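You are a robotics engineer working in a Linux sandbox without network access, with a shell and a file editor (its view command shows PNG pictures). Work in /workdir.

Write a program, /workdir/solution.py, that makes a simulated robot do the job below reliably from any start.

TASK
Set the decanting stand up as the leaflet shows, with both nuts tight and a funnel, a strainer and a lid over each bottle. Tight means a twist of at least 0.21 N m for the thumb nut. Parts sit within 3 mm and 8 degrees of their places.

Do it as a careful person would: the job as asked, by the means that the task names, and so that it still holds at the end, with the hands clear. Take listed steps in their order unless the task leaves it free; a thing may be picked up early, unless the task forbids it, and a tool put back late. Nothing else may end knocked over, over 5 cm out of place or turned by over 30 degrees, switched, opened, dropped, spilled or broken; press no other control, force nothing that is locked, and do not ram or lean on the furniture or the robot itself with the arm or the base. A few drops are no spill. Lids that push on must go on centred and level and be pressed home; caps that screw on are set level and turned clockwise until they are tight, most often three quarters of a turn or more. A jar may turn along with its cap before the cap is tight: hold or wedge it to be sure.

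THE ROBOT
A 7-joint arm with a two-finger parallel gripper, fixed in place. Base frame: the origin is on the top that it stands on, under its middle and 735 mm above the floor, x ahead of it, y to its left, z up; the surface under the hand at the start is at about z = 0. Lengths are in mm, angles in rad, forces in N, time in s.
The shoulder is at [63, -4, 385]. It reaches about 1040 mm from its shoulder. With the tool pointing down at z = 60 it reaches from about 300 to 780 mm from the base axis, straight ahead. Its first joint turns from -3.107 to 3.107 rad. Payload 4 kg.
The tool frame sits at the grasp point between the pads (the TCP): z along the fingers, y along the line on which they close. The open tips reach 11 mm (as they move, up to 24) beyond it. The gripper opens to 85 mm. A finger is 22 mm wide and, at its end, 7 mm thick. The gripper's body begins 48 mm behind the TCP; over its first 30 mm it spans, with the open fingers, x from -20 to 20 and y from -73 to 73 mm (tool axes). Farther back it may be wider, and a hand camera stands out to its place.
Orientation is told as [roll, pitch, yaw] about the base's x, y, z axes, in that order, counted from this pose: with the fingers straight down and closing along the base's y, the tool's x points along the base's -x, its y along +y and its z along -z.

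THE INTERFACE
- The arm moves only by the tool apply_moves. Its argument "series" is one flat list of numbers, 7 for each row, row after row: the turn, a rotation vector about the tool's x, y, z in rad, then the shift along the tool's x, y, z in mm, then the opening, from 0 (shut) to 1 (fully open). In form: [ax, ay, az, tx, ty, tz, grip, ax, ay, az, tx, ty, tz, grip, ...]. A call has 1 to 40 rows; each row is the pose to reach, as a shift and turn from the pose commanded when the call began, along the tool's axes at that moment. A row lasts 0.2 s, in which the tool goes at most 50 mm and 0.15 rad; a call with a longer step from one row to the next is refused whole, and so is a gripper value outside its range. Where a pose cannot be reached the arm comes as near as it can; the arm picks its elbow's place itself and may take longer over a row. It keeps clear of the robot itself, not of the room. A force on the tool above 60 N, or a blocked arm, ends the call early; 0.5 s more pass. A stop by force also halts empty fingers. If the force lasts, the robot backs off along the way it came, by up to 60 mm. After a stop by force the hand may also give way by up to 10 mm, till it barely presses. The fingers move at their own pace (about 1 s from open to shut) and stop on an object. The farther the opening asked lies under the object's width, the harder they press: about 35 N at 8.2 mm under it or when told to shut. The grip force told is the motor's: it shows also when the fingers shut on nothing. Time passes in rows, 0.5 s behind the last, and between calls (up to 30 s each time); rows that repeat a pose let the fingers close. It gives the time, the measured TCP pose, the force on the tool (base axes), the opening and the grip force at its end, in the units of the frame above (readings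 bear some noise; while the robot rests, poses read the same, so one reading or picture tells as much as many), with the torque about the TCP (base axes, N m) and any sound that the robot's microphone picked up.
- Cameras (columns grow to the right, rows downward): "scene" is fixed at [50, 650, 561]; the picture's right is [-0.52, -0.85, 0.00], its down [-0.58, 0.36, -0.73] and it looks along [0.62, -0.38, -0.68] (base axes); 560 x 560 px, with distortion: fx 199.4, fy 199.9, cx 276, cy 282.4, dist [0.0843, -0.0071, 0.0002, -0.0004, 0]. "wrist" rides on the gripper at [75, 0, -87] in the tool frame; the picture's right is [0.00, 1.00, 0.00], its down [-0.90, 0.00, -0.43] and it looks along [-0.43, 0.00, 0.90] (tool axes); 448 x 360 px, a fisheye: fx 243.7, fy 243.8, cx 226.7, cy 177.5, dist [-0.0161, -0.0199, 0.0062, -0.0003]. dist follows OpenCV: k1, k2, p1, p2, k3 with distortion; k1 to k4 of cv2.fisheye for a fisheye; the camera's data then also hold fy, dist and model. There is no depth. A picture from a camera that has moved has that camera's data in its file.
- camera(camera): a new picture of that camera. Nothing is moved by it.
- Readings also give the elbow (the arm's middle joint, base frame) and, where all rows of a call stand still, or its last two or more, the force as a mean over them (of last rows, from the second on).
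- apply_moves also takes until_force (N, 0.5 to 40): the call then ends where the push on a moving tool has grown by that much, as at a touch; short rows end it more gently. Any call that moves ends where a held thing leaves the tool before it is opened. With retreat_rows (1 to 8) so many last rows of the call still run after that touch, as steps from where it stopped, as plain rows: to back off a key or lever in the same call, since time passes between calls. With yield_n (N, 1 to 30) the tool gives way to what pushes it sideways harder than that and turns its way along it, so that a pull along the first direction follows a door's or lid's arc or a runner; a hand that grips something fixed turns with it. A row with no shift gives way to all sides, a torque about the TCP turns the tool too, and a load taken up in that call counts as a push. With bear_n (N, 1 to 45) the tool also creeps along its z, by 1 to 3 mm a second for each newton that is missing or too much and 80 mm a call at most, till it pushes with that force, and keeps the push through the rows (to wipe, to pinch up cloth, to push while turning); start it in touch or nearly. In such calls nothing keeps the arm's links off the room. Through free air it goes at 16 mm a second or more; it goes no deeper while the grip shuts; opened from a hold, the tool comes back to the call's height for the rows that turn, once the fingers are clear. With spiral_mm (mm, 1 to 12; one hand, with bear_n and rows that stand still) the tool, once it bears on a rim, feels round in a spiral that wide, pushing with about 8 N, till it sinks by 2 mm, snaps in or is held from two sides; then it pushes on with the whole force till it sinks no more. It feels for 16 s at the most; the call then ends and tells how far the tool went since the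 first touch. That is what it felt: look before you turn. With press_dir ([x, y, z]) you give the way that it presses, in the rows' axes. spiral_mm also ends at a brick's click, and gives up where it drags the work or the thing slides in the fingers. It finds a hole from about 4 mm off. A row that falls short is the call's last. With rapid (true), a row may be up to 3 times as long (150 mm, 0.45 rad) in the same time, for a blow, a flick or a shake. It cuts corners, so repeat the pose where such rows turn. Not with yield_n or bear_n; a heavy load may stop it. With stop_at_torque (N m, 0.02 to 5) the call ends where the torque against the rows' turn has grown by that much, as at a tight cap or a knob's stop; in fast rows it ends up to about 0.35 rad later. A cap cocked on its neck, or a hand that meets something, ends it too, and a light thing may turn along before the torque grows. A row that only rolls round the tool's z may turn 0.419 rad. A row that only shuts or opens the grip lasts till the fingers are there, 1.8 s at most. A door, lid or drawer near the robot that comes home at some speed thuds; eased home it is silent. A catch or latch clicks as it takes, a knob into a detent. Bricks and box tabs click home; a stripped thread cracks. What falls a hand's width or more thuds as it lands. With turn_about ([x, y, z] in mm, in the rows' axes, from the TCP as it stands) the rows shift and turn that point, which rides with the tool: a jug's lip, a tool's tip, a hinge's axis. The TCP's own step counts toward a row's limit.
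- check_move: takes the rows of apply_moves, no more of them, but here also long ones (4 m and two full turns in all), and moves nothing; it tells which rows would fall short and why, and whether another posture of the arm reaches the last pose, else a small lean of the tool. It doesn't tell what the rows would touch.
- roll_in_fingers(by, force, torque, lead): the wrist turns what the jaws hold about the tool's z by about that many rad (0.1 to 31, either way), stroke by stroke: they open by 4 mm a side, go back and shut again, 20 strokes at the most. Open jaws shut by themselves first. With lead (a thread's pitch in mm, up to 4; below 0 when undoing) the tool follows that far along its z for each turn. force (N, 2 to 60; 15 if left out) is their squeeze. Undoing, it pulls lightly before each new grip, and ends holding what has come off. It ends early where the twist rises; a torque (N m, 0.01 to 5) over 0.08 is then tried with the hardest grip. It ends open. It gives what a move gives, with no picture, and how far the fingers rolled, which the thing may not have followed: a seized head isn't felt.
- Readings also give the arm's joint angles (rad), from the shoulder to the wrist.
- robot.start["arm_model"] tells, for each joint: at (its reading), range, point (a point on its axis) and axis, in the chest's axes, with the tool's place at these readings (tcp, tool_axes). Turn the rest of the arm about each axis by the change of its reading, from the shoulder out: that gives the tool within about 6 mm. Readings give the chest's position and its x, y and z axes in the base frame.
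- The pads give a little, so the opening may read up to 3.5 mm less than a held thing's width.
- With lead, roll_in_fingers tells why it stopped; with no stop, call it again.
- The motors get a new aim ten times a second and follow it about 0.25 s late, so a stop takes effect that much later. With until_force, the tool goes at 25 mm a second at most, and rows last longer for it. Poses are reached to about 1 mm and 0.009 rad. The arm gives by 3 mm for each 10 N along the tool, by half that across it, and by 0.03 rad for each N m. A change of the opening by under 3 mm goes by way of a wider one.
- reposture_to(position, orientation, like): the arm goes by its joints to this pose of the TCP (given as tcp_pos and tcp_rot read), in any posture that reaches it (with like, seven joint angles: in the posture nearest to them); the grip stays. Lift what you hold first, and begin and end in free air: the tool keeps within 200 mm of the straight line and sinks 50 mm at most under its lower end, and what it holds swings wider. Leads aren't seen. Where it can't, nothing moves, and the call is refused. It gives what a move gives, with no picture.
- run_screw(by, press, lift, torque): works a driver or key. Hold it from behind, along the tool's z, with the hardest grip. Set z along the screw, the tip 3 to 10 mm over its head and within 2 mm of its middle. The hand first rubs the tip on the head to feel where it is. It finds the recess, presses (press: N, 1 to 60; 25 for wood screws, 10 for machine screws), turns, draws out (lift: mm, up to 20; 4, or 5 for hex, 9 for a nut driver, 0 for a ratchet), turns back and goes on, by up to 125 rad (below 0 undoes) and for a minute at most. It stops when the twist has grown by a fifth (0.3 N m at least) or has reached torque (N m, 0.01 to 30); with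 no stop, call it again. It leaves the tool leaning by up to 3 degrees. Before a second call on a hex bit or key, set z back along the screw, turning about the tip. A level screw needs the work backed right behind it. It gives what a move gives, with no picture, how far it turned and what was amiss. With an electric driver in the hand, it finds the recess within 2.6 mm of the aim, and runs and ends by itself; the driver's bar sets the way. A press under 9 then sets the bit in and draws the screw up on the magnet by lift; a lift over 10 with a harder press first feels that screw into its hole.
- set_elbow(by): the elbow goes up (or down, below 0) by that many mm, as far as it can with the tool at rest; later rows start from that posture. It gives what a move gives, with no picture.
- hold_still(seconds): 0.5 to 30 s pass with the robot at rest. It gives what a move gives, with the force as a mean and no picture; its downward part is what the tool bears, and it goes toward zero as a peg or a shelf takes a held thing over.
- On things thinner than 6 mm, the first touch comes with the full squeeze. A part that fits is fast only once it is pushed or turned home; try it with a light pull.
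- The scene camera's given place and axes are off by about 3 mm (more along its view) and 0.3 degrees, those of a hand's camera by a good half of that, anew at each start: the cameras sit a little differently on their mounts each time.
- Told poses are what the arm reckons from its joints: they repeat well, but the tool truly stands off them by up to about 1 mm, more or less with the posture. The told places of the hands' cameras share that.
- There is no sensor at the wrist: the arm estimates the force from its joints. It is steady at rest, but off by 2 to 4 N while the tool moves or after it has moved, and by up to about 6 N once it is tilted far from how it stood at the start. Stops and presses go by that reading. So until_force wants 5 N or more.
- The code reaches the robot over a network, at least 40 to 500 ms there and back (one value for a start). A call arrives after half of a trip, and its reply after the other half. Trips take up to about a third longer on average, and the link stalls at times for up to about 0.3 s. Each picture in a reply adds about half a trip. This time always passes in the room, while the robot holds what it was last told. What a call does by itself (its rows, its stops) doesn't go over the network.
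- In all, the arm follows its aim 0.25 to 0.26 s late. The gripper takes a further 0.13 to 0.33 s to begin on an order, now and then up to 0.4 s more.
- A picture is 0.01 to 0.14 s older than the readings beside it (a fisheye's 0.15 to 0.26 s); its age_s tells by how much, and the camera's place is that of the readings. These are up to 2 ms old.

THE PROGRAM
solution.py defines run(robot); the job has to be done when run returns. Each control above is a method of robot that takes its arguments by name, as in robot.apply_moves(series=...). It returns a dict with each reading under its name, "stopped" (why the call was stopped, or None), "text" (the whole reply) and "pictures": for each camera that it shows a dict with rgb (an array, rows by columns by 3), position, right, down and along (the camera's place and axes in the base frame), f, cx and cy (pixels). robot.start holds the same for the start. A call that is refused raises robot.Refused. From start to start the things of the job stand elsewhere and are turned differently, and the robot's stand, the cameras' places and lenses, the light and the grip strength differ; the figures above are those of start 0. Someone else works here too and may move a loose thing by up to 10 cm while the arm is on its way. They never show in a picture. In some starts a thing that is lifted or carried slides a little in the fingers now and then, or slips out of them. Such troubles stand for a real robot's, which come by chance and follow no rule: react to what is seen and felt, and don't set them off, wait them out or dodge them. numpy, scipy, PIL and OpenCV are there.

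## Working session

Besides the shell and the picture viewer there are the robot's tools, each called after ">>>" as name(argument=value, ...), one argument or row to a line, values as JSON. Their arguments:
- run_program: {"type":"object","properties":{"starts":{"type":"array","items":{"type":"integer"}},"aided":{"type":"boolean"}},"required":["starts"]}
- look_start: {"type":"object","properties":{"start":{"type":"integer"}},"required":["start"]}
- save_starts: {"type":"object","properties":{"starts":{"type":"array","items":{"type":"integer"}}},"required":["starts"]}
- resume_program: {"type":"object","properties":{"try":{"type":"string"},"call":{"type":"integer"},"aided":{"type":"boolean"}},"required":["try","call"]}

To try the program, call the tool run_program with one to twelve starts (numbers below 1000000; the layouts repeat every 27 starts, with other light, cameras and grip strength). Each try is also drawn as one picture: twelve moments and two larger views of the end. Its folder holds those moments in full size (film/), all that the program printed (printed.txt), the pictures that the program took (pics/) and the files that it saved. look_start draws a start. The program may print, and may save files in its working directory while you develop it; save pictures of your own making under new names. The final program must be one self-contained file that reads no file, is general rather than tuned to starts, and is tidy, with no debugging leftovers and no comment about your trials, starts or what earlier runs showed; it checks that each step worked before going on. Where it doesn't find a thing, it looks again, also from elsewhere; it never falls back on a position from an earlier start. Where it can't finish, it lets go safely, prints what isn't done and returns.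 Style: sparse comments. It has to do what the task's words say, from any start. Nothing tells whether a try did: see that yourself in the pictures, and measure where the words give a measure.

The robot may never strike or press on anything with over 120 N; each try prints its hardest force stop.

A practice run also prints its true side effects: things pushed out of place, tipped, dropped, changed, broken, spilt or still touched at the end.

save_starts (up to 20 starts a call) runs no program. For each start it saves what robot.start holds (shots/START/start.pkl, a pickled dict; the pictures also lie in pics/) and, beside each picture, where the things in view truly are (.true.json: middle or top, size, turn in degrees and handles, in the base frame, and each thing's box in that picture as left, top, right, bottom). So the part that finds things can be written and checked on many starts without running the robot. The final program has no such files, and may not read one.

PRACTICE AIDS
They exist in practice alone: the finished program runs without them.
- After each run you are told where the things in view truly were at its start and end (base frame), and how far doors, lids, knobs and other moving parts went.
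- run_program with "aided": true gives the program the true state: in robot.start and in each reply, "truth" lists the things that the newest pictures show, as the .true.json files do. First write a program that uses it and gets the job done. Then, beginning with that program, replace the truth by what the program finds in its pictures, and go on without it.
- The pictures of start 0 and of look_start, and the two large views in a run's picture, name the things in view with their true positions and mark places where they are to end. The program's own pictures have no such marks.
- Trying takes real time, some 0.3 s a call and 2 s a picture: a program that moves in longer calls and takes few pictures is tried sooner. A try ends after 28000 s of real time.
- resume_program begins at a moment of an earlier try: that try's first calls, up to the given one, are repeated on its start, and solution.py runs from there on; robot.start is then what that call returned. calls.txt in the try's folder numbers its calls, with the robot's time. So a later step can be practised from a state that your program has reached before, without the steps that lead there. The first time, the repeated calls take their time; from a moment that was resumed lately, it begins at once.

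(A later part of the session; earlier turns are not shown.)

>>> run_program(
  starts=[108,109,111,119,120,122,125,126,127,128,129],
  aided=true,
)

```text
start 108: the program ran to its end; ended at 1477 s after 434 calls; force stops 3, the hardest at 64 N; side effects: none; picture: runs/029_start108/film.png
truly, at the start (base frame, mm): steel stand base middle [422.0, 105.0, 70.0], turned -44.0 degrees; bottle nest middle [199.0, 157.0, 16.0], turned -45.0 degrees; funnel bar middle [226.0, 247.0, 21.0], turned -45.0 degrees; spacer sleeve middle [334.0, 249.0, 59.0], turned -45.0 degrees; open frosted bottle middle [555.0, -343.0, 40.0], turned 8.0 degrees; cup funnel middle [468.0, -158.0, 39.0], turned -101.0 degrees; strainer cup middle [705.0, -124.0, 23.0], turned -31.0 degrees; dust lid middle [314.0, -95.0, 11.0], turned 133.0 degrees; spacer sleeve middle [291.0, 291.0, 59.0], turned -45.0 degrees; open frosted bottle middle [352.0, 12.0, 40.0], turned -140.0 degrees; cup funnel middle [557.0, -194.0, 39.0], turned 25.0 degrees; strainer cup middle [483.0, -352.0, 15.0], turned -41.0 degrees; dust lid middle [359.0, -177.0, 11.0], turned 56.0 degrees; thumb nut middle [95.0, 281.0, 15.0], turned -132.0 degrees; thumb nut middle [263.0, 416.0, 7.0], turned -69.0 degrees; second decanting stand parts board middle [583.0, -117.0, 25.0], turned -45.0 degrees
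truly, at the end (base frame, mm): steel stand base middle [422.0, 105.0, 70.0], turned -44.0 degrees; bottle nest middle [564.0, -65.0, 34.0], turned -109.0 degrees; funnel bar middle [226.0, 247.0, 21.0], turned -45.0 degrees; spacer sleeve middle [334.0, 249.0, 59.0], turned -45.0 degrees; open frosted bottle middle [555.0, -343.0, 40.0], turned 8.0 degrees; cup funnel middle [469.0, -179.0, 16.0], turned -127.0 degrees; strainer cup middle [721.0, -85.0, 23.0], turned -29.0 degrees; dust lid middle [314.0, -95.0, 11.0], turned 133.0 degrees; spacer sleeve middle [291.0, 291.0, 59.0], turned -45.0 degrees; open frosted bottle middle [352.0, 12.0, 40.0], turned -140.0 degrees; cup funnel middle [589.0, -183.0, 24.0], turned 35.0 degrees; strainer cup middle [483.0, -352.0, 15.0], turned -41.0 degrees; dust lid middle [359.0, -177.0, 11.0], turned 56.0 degrees; thumb nut middle [95.0, 281.0, 15.0], turned -132.0 degrees; thumb nut middle [263.0, 416.0, 7.0], turned -69.0 degrees; second decanting stand parts board middle [599.0, -80.0, 25.0], turned -43.0 degrees
Setback: slipped (forced)
Setback: the nest cannot be set down as it is held
Setback: the fingers did not get round the nest
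Setback: the nest is not where it was
Setback: the nest was not gripped as planned
Setback: the nest is not where it was
Setback: the fingers did not get round the nest
Setback: the fingers did not get round the nest
Stopped, as the fingers did not get round the nest.
Not done: fit a nest, fit a bottle, fit a bottle, fit a sleeve, fit a sleeve, fit a bar, fit a nut, fit a nut, fit a funnel, fit a funnel, fit a strai

start 109: the program ran to its end; ended at 1008 s after 623 calls; force stops 0; side effects: none; picture: runs/029_start109/film.png
truly, at the start (base frame, mm): steel stand base middle [327.0, 310.0, 70.0], turned -4.0 degrees; bottle nest middle [130.0, 252.0, 16.0], turned 0.0 degrees; funnel bar middle [85.0, 335.0, 21.0], turned 0.0 degrees; spacer sleeve middle [160.0, 412.0, 59.0], turned 0.0 degrees; open frosted bottle middle [663.0, 517.0, 40.0], turned -170.0 degrees; cup funnel middle [546.0, 384.0, 39.0], turned 45.0 degrees; strainer cup middle [567.0, 130.0, 15.0], turned 32.0 degrees; dust lid middle [306.0, 411.0, 11.0], turned -152.0 degrees; spacer sleeve middle [100.0, 412.0, 59.0], turned 0.0 degrees; open frosted bottle middle [478.0, 441.0, 48.0], turned 94.0 degrees; cup funnel middle [337.0, 175.0, 31.0], turned -119.0 degrees; strainer cup middle [703.0, 380.0, 23.0], turned 76.0 degrees; dust lid middle [705.0, 66.0, 11.0], turned 150.0 degrees; thumb nut middle [214.0, 438.0, 8.0], turned 105.0 degrees; thumb nut middle [-88.0, 344.0, 7.0], turned 86.0 degrees; second decanting stand parts board middle [595.0, 330.0, 25.0], turned 0.0 degrees
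truly, at the end (base frame, mm): steel stand base middle [327.0, 310.0, 70.0], turned -4.0 degrees; bottle nest middle [327.0, 310.0, 18.0], turned -4.0 degrees; funnel bar middle [327.0, 310.0, 120.0], turned -4.0 degrees; spacer sleeve middle [246.0, 316.0, 65.0], turned -64.0 degrees; open frosted bottle middle [357.0, 308.0, 54.0], turned 77.0 degrees; cup funnel middle [357.0, 307.0, 115.0], turned -61.0 degrees; dust lid middle [296.0, 312.0, 160.0], turned 174.0 degrees; spacer sleeve middle [409.0, 304.0, 65.0], turned 4.0 degrees; open frosted bottle middle [296.0, 312.0, 54.0], turned 70.0 degrees; cup funnel middle [295.0, 312.0, 115.0], turned -140.0 degrees; dust lid middle [356.0, 307.0, 160.0], turned 171.0 degrees; thumb nut middle [245.0, 316.0, 138.0], turned -139.0 degrees; thumb nut middle [409.0, 305.0, 138.0], turned 164.0 degrees; decanting stand leaflet middle [404.0, 573.0, 133.0], turned -1.0 degrees; first decanting stand parts board middle [85.0, 330.0, 12.0], turned 0.0 degrees; second decanting stand parts board middle [595.0, 330.0, 25.0], turned 0.0 degrees
Setback: the nest cannot be set down as it is held
Setback: slipped (forced)
Setback: slipped (forced)
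Setback: slipped (forced)
Setback: slipped (forced)
Setback: the strainer was not gripped as planned
Setback: slipped (forced)
Setback: slipped (forced)
Setback: slipped (forced)
The stand is set up.

start 111: the program ran to its end; ended at 1209 s after 749 calls; force stops 0; side effects: ds nut was dropped, not set down; ds nut was dropped, not set down; ds tray was dropped, not set down; picture: runs/029_start111/film.png
truly, at the start (base frame, mm): steel stand base middle [465.0, -9.0, 70.0], turned -48.0 degrees; bottle nest middle [270.0, 86.0, 16.0], turned -45.0 degrees; funnel bar middle [297.0, 177.0, 21.0], turned -45.0 degrees; spacer sleeve middle [404.0, 178.0, 59.0], turned -45.0 degrees; open frosted bottle middle [622.0, -64.0, 48.0], turned 13.0 degrees; cup funnel middle [733.0, -143.0, 39.0], turned -27.0 degrees; strainer cup middle [797.0, -179.0, 23.0], turned -128.0 degrees; dust lid middle [690.0, -420.0, 11.0], turned 165.0 degrees; spacer sleeve middle [362.0, 221.0, 59.0], turned -45.0 degrees; open frosted bottle middle [581.0, 19.0, 40.0], turned -165.0 degrees; cup funnel middle [398.0, -284.0, 31.0], turned 171.0 degrees; strainer cup middle [427.0, -189.0, 15.0], turned 13.0 degrees; dust lid middle [354.0, -115.0, 11.0], turned 149.0 degrees; thumb nut middle [294.0, -43.0, 7.0], turned -127.0 degrees; thumb nut middle [415.0, 343.0, 7.0], turned 71.0 degrees; second decanting stand parts board middle [654.0, -187.0, 25.0], turned -45.0 degrees
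truly, at the end (base frame, mm): steel stand base middle [465.0, -9.0, 70.0], turned -48.0 degrees; bottle nest middle [465.0, -9.0, 18.0], turned -48.0 degrees; funnel bar middle [465.0, -8.0, 120.0], turned -48.0 degrees; spacer sleeve middle [410.0, 52.0, 65.0], turned -106.0 degrees; open frosted bottle middle [487.0, -32.0, 54.0], turned 6.0 degrees; cup funnel middle [486.0, -31.0, 115.0], turned -34.0 degrees; dust lid middle [485.0, -31.0, 160.0], turned -18.0 degrees; spacer sleeve middle [519.0, -70.0, 65.0], turned -53.0 degrees; open frosted bottle middle [445.0, 14.0, 54.0], turned 178.0 degrees; cup funnel middle [445.0, 15.0, 115.0], turned -167.0 degrees; strainer cup middle [444.0, 15.0, 141.0], turned -92.0 degrees; dust lid middle [444.0, 15.0, 160.0], turned -124.0 degrees; thumb nut middle [409.0, 52.0, 138.0], turned -122.0 degrees; thumb nut middle [520.0, -69.0, 138.0], turned 79.0 degrees; decanting stand leaflet middle [625.0, 190.0, 133.0], turned -43.0 degrees; first decanting stand parts board middle [293.0, 173.0, 12.0], turned -45.0 degrees
Setback: slipped (forced)
Setback: slipped (forced)
Setback: the nut cannot be set down as it is held
Setback: the nut cannot be set down as it is held
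Setback: slipped (forced)
Setback: slipped (forced)
Setback: slipped (forced)
Setback: slipped (forced)
Setback: the lid cannot be set down as it is held
Setback: slipped (forced)
The stand is set up.

start 119: the program ran to its end; ended at 1561 s after 856 calls; force stops 0; side effects: ds nut was dropped, not set down; ds bar was dropped, not set down; picture: runs/029_start119/film.png
truly, at the start (base frame, mm): steel stand base middle [234.0, 359.0, 70.0], turned -170.0 degrees; bottle nest middle [205.0, 206.0, 8.0], turned 37.0 degrees; funnel bar middle [-15.0, 304.0, 21.0], turned -1.0 degrees; spacer sleeve middle [62.0, 379.0, 59.0], turned -1.0 degrees; open frosted bottle middle [425.0, 54.0, 40.0], turned -77.0 degrees; cup funnel middle [446.0, 123.0, 31.0], turned 147.0 degrees; strainer cup middle [538.0, 333.0, 23.0], turned 133.0 degrees; dust lid middle [444.0, 353.0, 19.0], turned 126.0 degrees; spacer sleeve middle [2.0, 380.0, 59.0], turned -1.0 degrees; open frosted bottle middle [553.0, 140.0, 40.0], turned 76.0 degrees; cup funnel middle [620.0, 442.0, 31.0], turned -19.0 degrees; strainer cup middle [612.0, 345.0, 23.0], turned 115.0 degrees; dust lid middle [373.0, 162.0, 11.0], turned -109.0 degrees; thumb nut middle [-80.0, 448.0, 7.0], turned -88.0 degrees; thumb nut middle [-118.0, 381.0, 15.0], turned -22.0 degrees
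truly, at the end (base frame, mm): steel stand base middle [234.0, 359.0, 70.0], turned -170.0 degrees; bottle nest middle [235.0, 359.0, 18.0], turned 10.0 degrees; funnel bar middle [235.0, 359.0, 120.0], turned 10.0 degrees; open frosted bottle middle [205.0, 354.0, 54.0], turned -46.0 degrees; cup funnel middle [205.0, 354.0, 115.0], turned 168.0 degrees; strainer cup middle [204.0, 354.0, 141.0], turned 120.0 degrees; dust lid middle [204.0, 354.0, 160.0], turned 126.0 degrees; spacer sleeve middle [315.0, 373.0, 65.0], turned -2.0 degrees; open frosted bottle middle [266.0, 365.0, 54.0], turned 106.0 degrees; cup funnel middle [266.0, 365.0, 115.0], turned -19.0 degrees; dust lid middle [266.0, 364.0, 160.0], turned -81.0 degrees; thumb nut middle [315.0, 373.0, 138.0], turned 156.0 degrees; thumb nut middle [153.0, 344.0, 138.0], turned -113.0 degrees; decanting stand leaflet middle [281.0, 576.0, 133.0], turned 0.0 degrees; first decanting stand parts board middle [-15.0, 299.0, 12.0], turned -1.0 degrees; second decanting stand parts board middle [495.0, 329.0, 25.0], turned 0.0 degrees
Setback: slipped (forced)
Setback: slipped (forced)
Setback: slipped (forced)
Setback: slipped (forced)
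Setback: the nut cannot be set down as it is held
Setback: it found no way there; nothing moved
Setback: it found no way there; nothing moved
Setback: slipped (forced)
Setback: slipped (forced)
Setback: slipped (forced)
Setback: slipped (forced)
The stand is set up.

start 120: the program ran to its end; ended at 1236 s after 501 calls; force stops 0; side effects: none; picture: runs/029_start120/film.png
truly, at the start (base frame, mm): steel stand base middle [375.0, 301.0, 70.0], turned 0.0 degrees; bottle nest middle [180.0, 202.0, 16.0], turned 0.0 degrees; funnel bar middle [135.0, 285.0, 21.0], turned 0.0 degrees; spacer sleeve middle [210.0, 362.0, 59.0], turned 0.0 degrees; open frosted bottle middle [798.0, 304.0, 14.0], turned 84.0 degrees; cup funnel middle [539.0, 332.0, 39.0], turned 101.0 degrees; strainer cup middle [772.0, 175.0, 20.0], turned 50.0 degrees; dust lid middle [375.0, 176.0, 11.0], turned 133.0 degrees; spacer sleeve middle [150.0, 362.0, 59.0], turned 0.0 degrees; open frosted bottle middle [470.0, 385.0, 40.0], turned 85.0 degrees; cup funnel middle [664.0, 113.0, 31.0], turned -120.0 degrees; strainer cup middle [523.0, 194.0, 23.0], turned 121.0 degrees; dust lid middle [645.0, 230.0, 19.0], turned -31.0 degrees; thumb nut middle [43.0, 381.0, 15.0], turned 169.0 degrees; thumb nut middle [86.0, 481.0, 7.0], turned -161.0 degrees; second decanting stand parts board middle [638.0, 285.0, 25.0], turned 2.0 degrees
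truly, at the end (base frame, mm): steel stand base middle [375.0, 301.0, 70.0], turned 0.0 degrees; bottle nest middle [376.0, 301.0, 18.0], turned -180.0 degrees; funnel bar middle [375.0, 300.0, 120.0], turned 0.0 degrees; spacer sleeve middle [294.0, 301.0, 65.0], turned -58.0 degrees; open frosted bottle middle [407.0, 301.0, 54.0], turned -165.0 degrees; cup funnel middle [539.0, 332.0, 39.0], turned 101.0 degrees; strainer cup middle [772.0, 175.0, 20.0], turned 50.0 degrees; dust lid middle [375.0, 176.0, 11.0], turned 133.0 degrees; spacer sleeve middle [457.0, 301.0, 65.0], turned 0.0 degrees; open frosted bottle middle [345.0, 301.0, 54.0], turned 66.0 degrees; cup funnel middle [664.0, 113.0, 31.0], turned -120.0 degrees; strainer cup middle [523.0, 194.0, 23.0], turned 121.0 degrees; dust lid middle [645.0, 230.0, 19.0], turned -31.0 degrees; thumb nut middle [457.0, 301.0, 138.0], turned 46.0 degrees; thumb nut middle [279.0, 371.0, 7.0], turned 55.0 degrees; first decanting stand parts board middle [134.0, 280.0, 12.0], turned 0.0 degrees
Setback: slipped (forced)
Setback: slipped (forced)
Setback: the nut cannot be set down as it is held
Setback: the nut cannot be set down as it is held
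Setback: the nut cannot be set down as it is held
Setback: the nut is not where it was
Setback: slipped (forced)
Setback: there is no way to grip the nut
Setback: there is no way to grip the nut
Setback: there is no way to grip the nut
Setback: there is no way to grip the nut
Setback: there is no way to grip the nut
Setback: there is no way to grip the nut
Stopped, as there is no way to grip the nut.
Not done: fit a nut, fit a funnel, fit a funnel, fit a strainer, fit a strainer, fit a lid, fit a lid, tighten a nut.

start 122: the program ran to its end; ended at 774 s after 441 calls; force stops 0; side effects: none; picture: runs/029_start122/film.png
truly, at the start (base frame, mm): steel stand base middle [392.0, 296.0, 70.0], turned -3.0 degrees; bottle nest middle [180.0, 202.0, 16.0], turned 0.0 degrees; funnel bar middle [135.0, 285.0, 21.0], turned 0.0 degrees; spacer sleeve middle [210.0, 362.0, 59.0], turned 0.0 degrees; open frosted bottle middle [405.0, 142.0, 40.0], turned -101.0 degrees; cup funnel middle [570.0, 104.0, 31.0], turned 138.0 degrees; strainer cup middle [437.0, 201.0, 15.0], turned -112.0 degrees; dust lid middle [787.0, 420.0, 15.0], turned -20.0 degrees; spacer sleeve middle [150.0, 362.0, 59.0], turned 0.0 degrees; open frosted bottle middle [591.0, 368.0, 48.0], turned -160.0 degrees; cup funnel middle [740.0, 46.0, 31.0], turned -39.0 degrees; strainer cup middle [665.0, 468.0, 15.0], turned 122.0 degrees; dust lid middle [650.0, 102.0, 11.0], turned 141.0 degrees; thumb nut middle [74.0, 488.0, 7.0], turned -111.0 degrees; decanting stand leaflet middle [374.0, 529.0, 133.0], turned 1.0 degrees; first decanting stand parts board middle [135.0, 280.0, 12.0], turned 0.0 degrees
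truly, at the end (base frame, mm): steel stand base middle [392.0, 296.0, 70.0], turned -3.0 degrees; bottle nest middle [392.0, 297.0, 18.0], turned 177.0 degrees; funnel bar middle [391.0, 296.0, 120.0], turned -3.0 degrees; spacer sleeve middle [310.0, 300.0, 65.0], turned -62.0 degrees; open frosted bottle middle [362.0, 298.0, 54.0], turned 76.0 degrees; cup funnel middle [570.0, 104.0, 31.0], turned 138.0 degrees; strainer cup middle [437.0, 201.0, 15.0], turned -112.0 degrees; dust lid middle [787.0, 420.0, 15.0], turned -20.0 degrees; spacer sleeve middle [474.0, 293.0, 65.0], turned -73.0 degrees; open frosted bottle middle [424.0, 296.0, 54.0], turned -161.0 degrees; cup funnel middle [740.0, 46.0, 31.0], turned -39.0 degrees; strainer cup middle [665.0, 468.0, 15.0], turned 122.0 degrees; dust lid middle [650.0, 102.0, 11.0], turned 141.0 degrees; thumb nut middle [310.0, 300.0, 138.0], turned -145.0 degrees; thumb nut middle [15.0, 397.0, 12.0], turned 66.0 degrees; first decanting stand parts board middle [135.0, 280.0, 12.0], turned 0.0 degrees
Setback: slipped (forced)
Setback: slipped (forced)
Setback: the bottle cannot be set down as it is held
Setback: slipped (forced)
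Setback: the sleeve cannot be set down as it is held
Setback: the way is too near the wall
Setback: the way is too near the wall
Setback: the way is too near the wall
Setback: the way is too near the wall
Setback: the way is too near the wall
Setback: the way is too near the wall
Setback: the way is too near the wall
Setback: the way is too near the wall
Stopped, as the way is too near the wall.
Not done: fit a nut, fit a funnel, fit a funnel, fit a strainer, fit a strainer, fit a lid, fit a lid, tighten a nut.

start 125: the program ran to its end; ended at 1136 s after 713 calls; force stops 0; side effects: ds nut was dropped, not set down; ds tray was dropped, not set down; ds nut was dropped, not set down; picture: runs/029_start125/film.png
truly, at the start (base frame, mm): steel stand base middle [431.0, 221.0, 70.0], turned -130.0 degrees; bottle nest middle [108.0, 450.0, 15.0], turned 55.0 degrees; funnel bar middle [185.0, 335.0, 21.0], turned 0.0 degrees; spacer sleeve middle [260.0, 412.0, 59.0], turned 0.0 degrees; open frosted bottle middle [449.0, 387.0, 40.0], turned -166.0 degrees; cup funnel middle [823.0, 437.0, 31.0], turned 178.0 degrees; strainer cup middle [668.0, 267.0, 23.0], turned 74.0 degrees; dust lid middle [659.0, 46.0, 11.0], turned 146.0 degrees; spacer sleeve middle [200.0, 412.0, 59.0], turned 0.0 degrees; open frosted bottle middle [539.0, 332.0, 14.0], turned 45.0 degrees; cup funnel middle [783.0, 208.0, 31.0], turned -111.0 degrees; strainer cup middle [805.0, 335.0, 23.0], turned 101.0 degrees; dust lid middle [588.0, 219.0, 19.0], turned 53.0 degrees; thumb nut middle [27.0, 285.0, 7.0], turned -6.0 degrees; thumb nut middle [314.0, 429.0, 8.0], turned -165.0 degrees; first decanting stand parts board middle [185.0, 330.0, 12.0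], turned 0.0 degrees
truly, at the end (base frame, mm): steel stand base middle [431.0, 221.0, 70.0], turned -130.0 degrees; bottle nest middle [431.0, 221.0, 18.0], turned 50.0 degrees; funnel bar middle [431.0, 221.0, 120.0], turned -130.0 degrees; spacer sleeve middle [378.0, 158.0, 65.0], turned -21.0 degrees; open frosted bottle middle [411.0, 197.0, 54.0], turned -150.0 degrees; cup funnel middle [412.0, 198.0, 115.0], turned -142.0 degrees; strainer cup middle [412.0, 198.0, 141.0], turned 52.0 degrees; dust lid middle [452.0, 245.0, 160.0], turned -172.0 degrees; spacer sleeve middle [484.0, 284.0, 65.0], turned -58.0 degrees; open frosted bottle middle [452.0, 244.0, 54.0], turned 85.0 degrees; cup funnel middle [451.0, 245.0, 115.0], turned 23.0 degrees; dust lid middle [412.0, 197.0, 160.0], turned 73.0 degrees; thumb nut middle [484.0, 283.0, 138.0], turned -37.0 degrees; thumb nut middle [378.0, 158.0, 138.0], turned 12.0 degrees; first decanting stand parts board middle [185.0, 330.0, 12.0], turned 0.0 degrees; decanting stand leaflet middle [495.0, 576.0, 133.0], turned -2.0 degrees
Setback: slipped (forced)
Setback: slipped (forced)
Setback: slipped (forced)
Setback: slipped (forced)
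Setback: slipped (forced)
Setback: slipped (forced)
Setback: the strainer cannot be set down as it is held
Setback: slipped (forced)
Setback: slipped (forced)
The stand is set up.

start 126: the program ran to its end; ended at 1117 s after 641 calls; force stops 0; side effects: none; picture: runs/029_start126/film.png
truly, at the start (base frame, mm): steel stand base middle [337.0, 328.0, 70.0], turned 2.0 degrees; bottle nest middle [159.0, 144.0, 8.0], turned 77.0 degrees; funnel bar middle [64.0, 342.0, 21.0], turned 2.0 degrees; spacer sleeve middle [137.0, 421.0, 59.0], turned 2.0 degrees; open frosted bottle middle [777.0, 348.0, 40.0], turned -168.0 degrees; cup funnel middle [565.0, 254.0, 39.0], turned 104.0 degrees; strainer cup middle [470.0, 170.0, 15.0], turned 44.0 degrees; dust lid middle [355.0, 224.0, 11.0], turned 163.0 degrees; spacer sleeve middle [77.0, 419.0, 59.0], turned 2.0 degrees; open frosted bottle middle [476.0, 384.0, 48.0], turned 111.0 degrees; cup funnel middle [701.0, 233.0, 39.0], turned 74.0 degrees; strainer cup middle [626.0, 123.0, 15.0], turned 18.0 degrees; dust lid middle [793.0, 225.0, 11.0], turned -177.0 degrees; thumb nut middle [11.0, 393.0, 15.0], turned -112.0 degrees; thumb nut middle [80.0, 509.0, 7.0], turned -39.0 degrees
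truly, at the end (base frame, mm): steel stand base middle [337.0, 327.0, 70.0], turned 2.0 degrees; bottle nest middle [337.0, 328.0, 18.0], turned -178.0 degrees; funnel bar middle [337.0, 328.0, 120.0], turned 2.0 degrees; spacer sleeve middle [255.0, 324.0, 65.0], turned -56.0 degrees; open frosted bottle middle [368.0, 328.0, 54.0], turned 65.0 degrees; cup funnel middle [307.0, 327.0, 115.0], turned 107.0 degrees; dust lid middle [307.0, 327.0, 160.0], turned -88.0 degrees; spacer sleeve middle [419.0, 331.0, 65.0], turned 3.0 degrees; open frosted bottle middle [306.0, 327.0, 54.0], turned 103.0 degrees; cup funnel middle [368.0, 329.0, 115.0], turned 86.0 degrees; dust lid middle [368.0, 329.0, 160.0], turned -145.0 degrees; thumb nut middle [255.0, 324.0, 138.0], turned -143.0 degrees; thumb nut middle [419.0, 331.0, 138.0], turned -177.0 degrees; decanting stand leaflet middle [355.0, 577.0, 133.0], turned 1.0 degrees; first decanting stand parts board middle [64.0, 337.0, 12.0], turned 2.0 degrees; second decanting stand parts board middle [595.0, 330.0, 25.0], turned 0.0 degrees
Setback: slipped (forced)
Setback: the nest slipped out of the fingers
Setback: slipped (forced)
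Setback: the bottle is not where it was
Setback: the bottle is not seated
Setback: slipped (forced)
Setback: the nut was not gripped as planned
Setback: slipped (forced)
Setback: slipped (forced)
Setback: slipped (forced)
The stand is set up.

start 127: the program ran to its end; ended at 1129 s after 712 calls; force stops 0; side effects: none; picture: runs/029_start127/film.png
truly, at the start (base frame, mm): steel stand base middle [373.0, 334.0, 70.0], turned 2.0 degrees; bottle nest middle [434.0, 202.0, 8.0], turned 13.0 degrees; funnel bar middle [110.0, 286.0, 21.0], turned 3.0 degrees; spacer sleeve middle [181.0, 366.0, 59.0], turned 3.0 degrees; open frosted bottle middle [535.0, 132.0, 40.0], turned 146.0 degrees; cup funnel middle [303.0, 428.0, 31.0], turned 145.0 degrees; strainer cup middle [644.0, 220.0, 23.0], turned -154.0 degrees; dust lid middle [683.0, 376.0, 20.0], turned 90.0 degrees; spacer sleeve middle [121.0, 363.0, 59.0], turned 3.0 degrees; open frosted bottle middle [628.0, 390.0, 22.0], turned 171.0 degrees; cup funnel middle [708.0, 540.0, 31.0], turned 171.0 degrees; strainer cup middle [774.0, 351.0, 20.0], turned -73.0 degrees; dust lid middle [835.0, 250.0, 11.0], turned 18.0 degrees; thumb nut middle [101.0, 563.0, 7.0], turned 143.0 degrees; thumb nut middle [275.0, 226.0, 7.0], turned -102.0 degrees; decanting stand leaflet middle [388.0, 583.0, 133.0], turned 0.0 degrees
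truly, at the end (base frame, mm): steel stand base middle [373.0, 334.0, 70.0], turned 2.0 degrees; bottle nest middle [374.0, 334.0, 18.0], turned -178.0 degrees; funnel bar middle [373.0, 334.0, 120.0], turned 2.0 degrees; spacer sleeve middle [292.0, 330.0, 65.0], turned -55.0 degrees; open frosted bottle middle [343.0, 333.0, 54.0], turned 158.0 degrees; cup funnel middle [307.0, 451.0, 15.0], turned 95.0 degrees; strainer cup middle [644.0, 220.0, 23.0], turned -154.0 degrees; dust lid middle [683.0, 376.0, 20.0], turned 90.0 degrees; spacer sleeve middle [455.0, 337.0, 65.0], turned 5.0 degrees; open frosted bottle middle [405.0, 335.0, 54.0], turned -45.0 degrees; cup funnel middle [708.0, 540.0, 31.0], turned 171.0 degrees; strainer cup middle [774.0, 351.0, 20.0], turned -73.0 degrees; dust lid middle [835.0, 250.0, 11.0], turned 18.0 degrees; thumb nut middle [402.0, 336.0, 125.0], turned 100.0 degrees; thumb nut middle [291.0, 331.0, 138.0], turned -5.0 degrees; second decanting stand parts board middle [645.0, 330.0, 25.0], turned 0.0 degrees
Setback: slipped (forced)
Setback: slipped (forced)
Setback: slipped (forced)
Setback: the nut cannot be set down as it is held
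Setback: slipped (forced)
Setback: there is no way to grip the nut
Setback: no loose nut was found
Setback: there is no way to grip the nut
Setback: no loose nut was found
Setback: there is no way to grip the nut
Setback: no loose nut was found
Setback: the nut was not gripped as planned
Stopped, as the nut was not gripped as planned.
Not done: fit a nut, fit a funnel, fit a funnel, fit a strainer, fit a strainer, fit a lid, fit a lid, tighten a nut.

start 128: the program ran to its end; ended at 1336 s after 897 calls; force stops 0; side effects: none; picture: runs/029_start128/film.png
truly, at the start (base frame, mm): steel stand base middle [391.0, 258.0, 70.0], turned 89.0 degrees; bottle nest middle [180.0, 252.0, 16.0], turned 0.0 degrees; funnel bar middle [135.0, 335.0, 21.0], turned 0.0 degrees; spacer sleeve middle [210.0, 412.0, 59.0], turned 0.0 degrees; open frosted bottle middle [485.0, 318.0, 40.0], turned -165.0 degrees; cup funnel middle [299.0, 249.0, 31.0], turned 101.0 degrees; strainer cup middle [867.0, 329.0, 15.0], turned -119.0 degrees; dust lid middle [332.0, 414.0, 11.0], turned 159.0 degrees; spacer sleeve middle [150.0, 412.0, 59.0], turned 0.0 degrees; open frosted bottle middle [647.0, 434.0, 48.0], turned -6.0 degrees; cup funnel middle [487.0, 182.0, 31.0], turned -6.0 degrees; strainer cup middle [690.0, 194.0, 19.0], turned 55.0 degrees; dust lid middle [450.0, 414.0, 11.0], turned 59.0 degrees; thumb nut middle [93.0, 495.0, 7.0], turned 126.0 degrees; thumb nut middle [-41.0, 390.0, 7.0], turned -68.0 degrees; second decanting stand parts board middle [660.0, 327.0, 25.0], turned -3.0 degrees
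truly, at the end (base frame, mm): steel stand base middle [391.0, 258.0, 70.0], turned 89.0 degrees; bottle nest middle [391.0, 258.0, 18.0], turned -91.0 degrees; funnel bar middle [391.0, 258.0, 120.0], turned -91.0 degrees; spacer sleeve middle [389.0, 177.0, 65.0], turned 1.0 degrees; open frosted bottle middle [391.0, 228.0, 54.0], turned -145.0 degrees; cup funnel middle [299.0, 249.0, 31.0], turned 101.0 degrees; strainer cup middle [867.0, 329.0, 15.0], turned -119.0 degrees; dust lid middle [332.0, 414.0, 11.0], turned 159.0 degrees; spacer sleeve middle [392.0, 340.0, 65.0], turned -81.0 degrees; open frosted bottle middle [391.0, 290.0, 54.0], turned 53.0 degrees; cup funnel middle [487.0, 182.0, 31.0], turned -6.0 degrees; strainer cup middle [690.0, 194.0, 19.0], turned 55.0 degrees; dust lid middle [450.0, 414.0, 11.0], turned 59.0 degrees; thumb nut middle [208.0, 645.0, 10.0], turned 132.0 degrees; thumb nut middle [389.0, 176.0, 138.0], turned -89.0 degrees; first decanting stand parts board middle [135.0, 330.0, 12.0], turned 0.0 degrees
Setback: slipped (forced)
Setback: the fingers did not get round the nest
Setback: slipped (forced)
Setback: slipped (forced)
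Setback: no loose nut was found
Setback: no loose nut was found
Setback: no loose nut was found
Setback: no loose nut was found
Setback: no loose nut was found
Setback: no loose nut was found
Setback: no loose nut was found
Setback: no loose nut was found
Stopped, as no loose nut was found.
Not done: fit a nut, fit a funnel, fit a funnel, fit a strainer, fit a strainer, fit a lid, fit a lid, tighten a nut.

start 129: the program ran to its end; ended at 778 s after 318 calls; force stops 0; side effects: none; picture: runs/029_start129/film.png
truly, at the start (base frame, mm): steel stand base middle [332.0, 249.0, 70.0], turned 83.0 degrees; bottle nest middle [217.0, 213.0, 8.0], turned 102.0 degrees; funnel bar middle [35.0, 335.0, 21.0], turned 0.0 degrees; spacer sleeve middle [110.0, 412.0, 59.0], turned 0.0 degrees; open frosted bottle middle [476.0, 260.0, 48.0], turned 81.0 degrees; cup funnel middle [488.0, 160.0, 31.0], turned -8.0 degrees; strainer cup middle [556.0, 215.0, 21.0], turned -128.0 degrees; dust lid middle [215.0, 314.0, 11.0], turned -176.0 degrees; spacer sleeve middle [50.0, 412.0, 59.0], turned 0.0 degrees; open frosted bottle middle [690.0, 179.0, 40.0], turned -52.0 degrees; cup funnel middle [646.0, 413.0, 39.0], turned 127.0 degrees; strainer cup middle [566.0, 365.0, 23.0], turned -171.0 degrees; dust lid middle [549.0, 466.0, 15.0], turned 98.0 degrees; thumb nut middle [-45.0, 507.0, 7.0], turned -151.0 degrees; thumb nut middle [-134.0, 348.0, 7.0], turned -2.0 degrees; second decanting stand parts board middle [534.0, 338.0, 25.0], turned 0.0 degrees
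truly, at the end (base frame, mm): steel stand base middle [332.0, 249.0, 70.0], turned 83.0 degrees; bottle nest middle [332.0, 249.0, 18.0], turned -97.0 degrees; funnel bar middle [332.0, 250.0, 120.0], turned -97.0 degrees; spacer sleeve middle [321.0, 168.0, 65.0], turned -7.0 degrees; open frosted bottle middle [335.0, 280.0, 54.0], turned 94.0 degrees; cup funnel middle [488.0, 160.0, 31.0], turned -8.0 degrees; strainer cup middle [556.0, 215.0, 21.0], turned -128.0 degrees; dust lid middle [215.0, 314.0, 11.0], turned -176.0 degrees; spacer sleeve middle [342.0, 330.0, 65.0], turned -78.0 degrees; open frosted bottle middle [328.0, 219.0, 54.0], turned -9.0 degrees; cup funnel middle [646.0, 413.0, 39.0], turned 127.0 degrees; strainer cup middle [566.0, 365.0, 23.0], turned -171.0 degrees; dust lid middle [549.0, 466.0, 15.0], turned 98.0 degrees; thumb nut middle [292.0, 185.0, 24.0], turned 166.0 degrees; thumb nut middle [-134.0, 348.0, 7.0], turned -2.0 degrees; first decanting stand parts board middle [35.0, 330.0, 12.0], turned 0.0 degrees
Setback: slipped (forced)
Setback: slipped (forced)
Setback: there is no way to grip the nut
Setback: there is no way to grip the nut
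Setback: there is no way to grip the nut
Setback: there is no way to grip the nut
Setback: there is no way to grip the nut
Setback: there is no way to grip the nut
Setback: there is no way to grip the nut
Stopped, as there is no way to grip the nut.
Not done: fit a nut, fit a nut, fit a funnel, fit a funnel, fit a strainer, fit a strainer, fit a lid, fit a lid, tighten a nut, tighten a nut.
```

```bash
cd /workdir && ls && ls runs | tail -15 && cat tmp/lg.sh tmp/sum.sh && wc -l src/*.py
```

```text
dev
pics
runs
shots
solution.py
src
start0
tmp
025_start124
026_start114
027_start117
028_start117
029_start108
029_start109
029_start111
029_start119
029_start120
029_start122
029_start125
029_start126
029_start127
029_start128
029_start129
grep -vE "${3:-track_stand|PRINT|recover}" /workdir/runs/$1/log.txt | sed -E 's/^\[ *[0-9]+ (c[0-9]+) t[0-9]+\]/\1/; s/ q\[.*//; s/  +/ /g' | sed -n "${2:-1,40}p" | cut -c1-${4:-140}
for d in /workdir/runs/$1*; do echo "== $(basename $d) $(grep -c ' install .* -> ' $d/log.txt) installs"; grep -E "${2:-feel_in|SLID|PRINT|short|check_move|END|set_aside|Error|find_stand|lose}" $d/log.txt | grep -vE "feel_in.*True [a-z]+ -?[0-2]\.[0-9] err" | sed -E 's/^\[ *[0-9]+ (c[0-9]+) t[0-9]+\]/\1/; s/feel_in \[[^]]*\]/feel/; s/  +/ /g' | cut -c1-${3:-150}; done
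   86 src/a_geom.py
  228 src/b_shapes.py
  187 src/c_view.py
  214 src/d_search.py
  197 src/e_scene.py
  130 src/f_room.py
  116 src/g_arm.py
  228 src/h_plan.py
  486 src/i_job.py
 1872 total
```

```bash
cd /workdir && cat src/g_arm.py
```

```text
# ---------------------------------------------------------------- the arm

class Setback(Exception):
    """A step did not go as planned and may be tried again."""


class Arm:
    def __init__(self, robot):
        self.robot, self.load = robot, None
        self.read(robot.start)
        self.asked = min(self.opening, 85)
        self.mount = Mount(inverse(self.tool) @ camera_pose(robot.start['pictures']['wrist']))

    def read(self, reply, meant=None):
        """Takes in a reply. Rows count from the commanded pose, which is steadier than the measured one."""
        self.reply, self.opening, self.joints = reply, reply['opening'], reply['joint angles']
        self.tool = pose(reply['tcp_pos'], Rotation.from_euler('xyz', reply['tcp_rot']).as_matrix() @ np.diag([-1, 1, -1]))
        self.commanded = self.tool
        if meant is not None and not reply['stopped'] and self.off(meant) < 2:
            self.commanded = blend(meant, self.tool, np.array([.3]))[0]
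        return reply['stopped']

    def rows(self, poses):
        steps = inverse(self.commanded) @ poses
        rows = np.c_[turn_of(steps[:, :3, :3]), steps[:, :3, 3], np.full(len(steps), self.asked / 85)]
        return rows.ravel().tolist()

    def follow(self, poses, **options):
        """Moves through the poses. Returns why it was stopped, if it was."""
        for k in range(0, len(poses), 32):
            part = np.concatenate([self.line(poses[k], 45, .14), poses[k + 1:k + 32]])
            stopped = self.read(self.robot.apply_moves(series=self.rows(np.concatenate([part, part[-1:]])), **options), part[-1])
            if self.load and self.asked == 0 and self.opening < 6:
                raise Setback(f'the {self.load.shape.name} slipped out of the fingers')
            if stopped or self.off(part[-1]) > 30:
                return stopped or 'fell short'

    def line(self, target, step=40, swing=.13):
        change = inverse(self.commanded) @ target
        count = max(norm(change[:3, 3]) / step, norm(turn_of(change[:3, :3])) / swing, 1)
        return blend(self.commanded, target, span(0, 1, 1 / count)[1:])

    def off(self, target):
        return apart(self.tool, target)

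    def go(self, target, step=40, **options):
        return self.follow(self.line(target, step), **options)

    def open_to(self, opening):
        self.asked = min(opening, 85)
        self.read(self.robot.apply_moves(series=[0, 0, 0, 0, 0, 0, self.asked / 85] * 2), self.commanded)

    def look(self):
        return View(self.robot.camera(camera='wrist')['pictures']['wrist'], self.tool, self.mount, self.opening)

    def clearance(self, poses, heights):
        """How far the hand and its load stay above all near them, and above the table."""
        gaps, lowest = heights.hand_gaps(poses, max(self.opening, self.asked)), poses[:, 2, 3].min() - 24
        if self.load:
            gaps = np.minimum(gaps, heights.gaps(poses @ self.load.T, self.load.shape.skin[::4]))
            lowest = min(lowest, moved(poses @ self.load.T, self.load.shape.skin[::4])[..., 2].min())
        return gaps, lowest

    def route(self, target, heights, step=42, swing=.13):
        """Up, round the shoulder at the least height that clears all, and down to the target."""
        start, end = to_polar(self.commanded, self.joints[6]), to_polar(target, posture(target)[3])
        far, best = norm((target - self.tool)[:2, 3]) > 160, (np.inf,)
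        for level, bulge in itertools.product(np.arange(min(start[2], end[2]), 500, 20), (0, 80, -120)):
            over = [np.r_[ends[:2], max(ends[2], level), ends[3:]] for ends in (start, end)]
            gaps, lowest = self.clearance(sweep(*over, 14, .12, bulge), heights)
            faults = (gaps < 15).sum(1) @ [20, 3, 1] + 5 * (far and lowest < 120)
            if faults < best[0]:
                best = faults, over, bulge, gaps[0].min()
            if not faults:
                break
        _, over, bulge, gap = best
        if gap < -500 < self.clearance(self.tool[None], heights)[0][0, 0]:
            raise Setback('the way is too near the wall')
        legs = [sweep(a, b, step, swing, c) for a, b, c in zip([start, *over], [*over, end], (0, bulge, 0))
                if abs(a - b).max() > 1e-3]
        return np.concatenate([np.concatenate([leg, leg[-1:]]) for leg in legs] + [target[None]])[:-1 if legs else 1]

    def can_reach(self, poses, heights):
        """Whether the arm can get to the first pose and on through the others."""
        self.unwind()
        rows = self.rows(np.concatenate([self.route(poses[0], heights, 130, .4), poses]))
        try:
            return 'fall short' not in self.robot.check_move(series=rows)['text']
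        except self.robot.Refused:
            return True

    def travel(self, target, heights, exact=True):
        for tries in range(3):
            self.unwind(anyway=tries == 2)
            stopped = self.follow(self.route(target, heights))
            if not stopped and self.off(target) > 3:
                stopped = self.go(target)
            self.raise_elbow()
            if self.off(target) < 5 or not exact and self.off(target) < 60:
                return
        if exact:
            raise Setback(f'the hand could not get there ({stopped or "fell short"})')

    def unwind(self, anyway=False):
        """Takes a twisted arm by its joints to an easy posture, high over the table."""
        if anyway or abs(self.joints[0]) > 2.5 or self.joints[1] > 1.65 or abs(self.joints[2]) > 1.3:
            self.go(pose(Z * max(320 - self.tool[2, 3], 0)) @ self.tool)
            bearing = float(np.clip(bearing_of(self.tool[:3, 3]), -.8, 1.1))
            place, joints = SHOULDER + 420 * heading(bearing), [bearing, .35, 0, 1.55, 0, 1.25, 0]
            self.read(self.robot.reposture_to(position=place.tolist(), orientation=[0, 0, wrap(bearing + np.pi)], like=joints))

    def raise_elbow(self):
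        sag = posture(self.tool)[0][2] - self.reply['elbow'][2]
        if sag > 30 and to_polar(self.tool, 0)[0] < 1.5:
            self.read(self.robot.set_elbow(by=float(min(sag, 400))))
```

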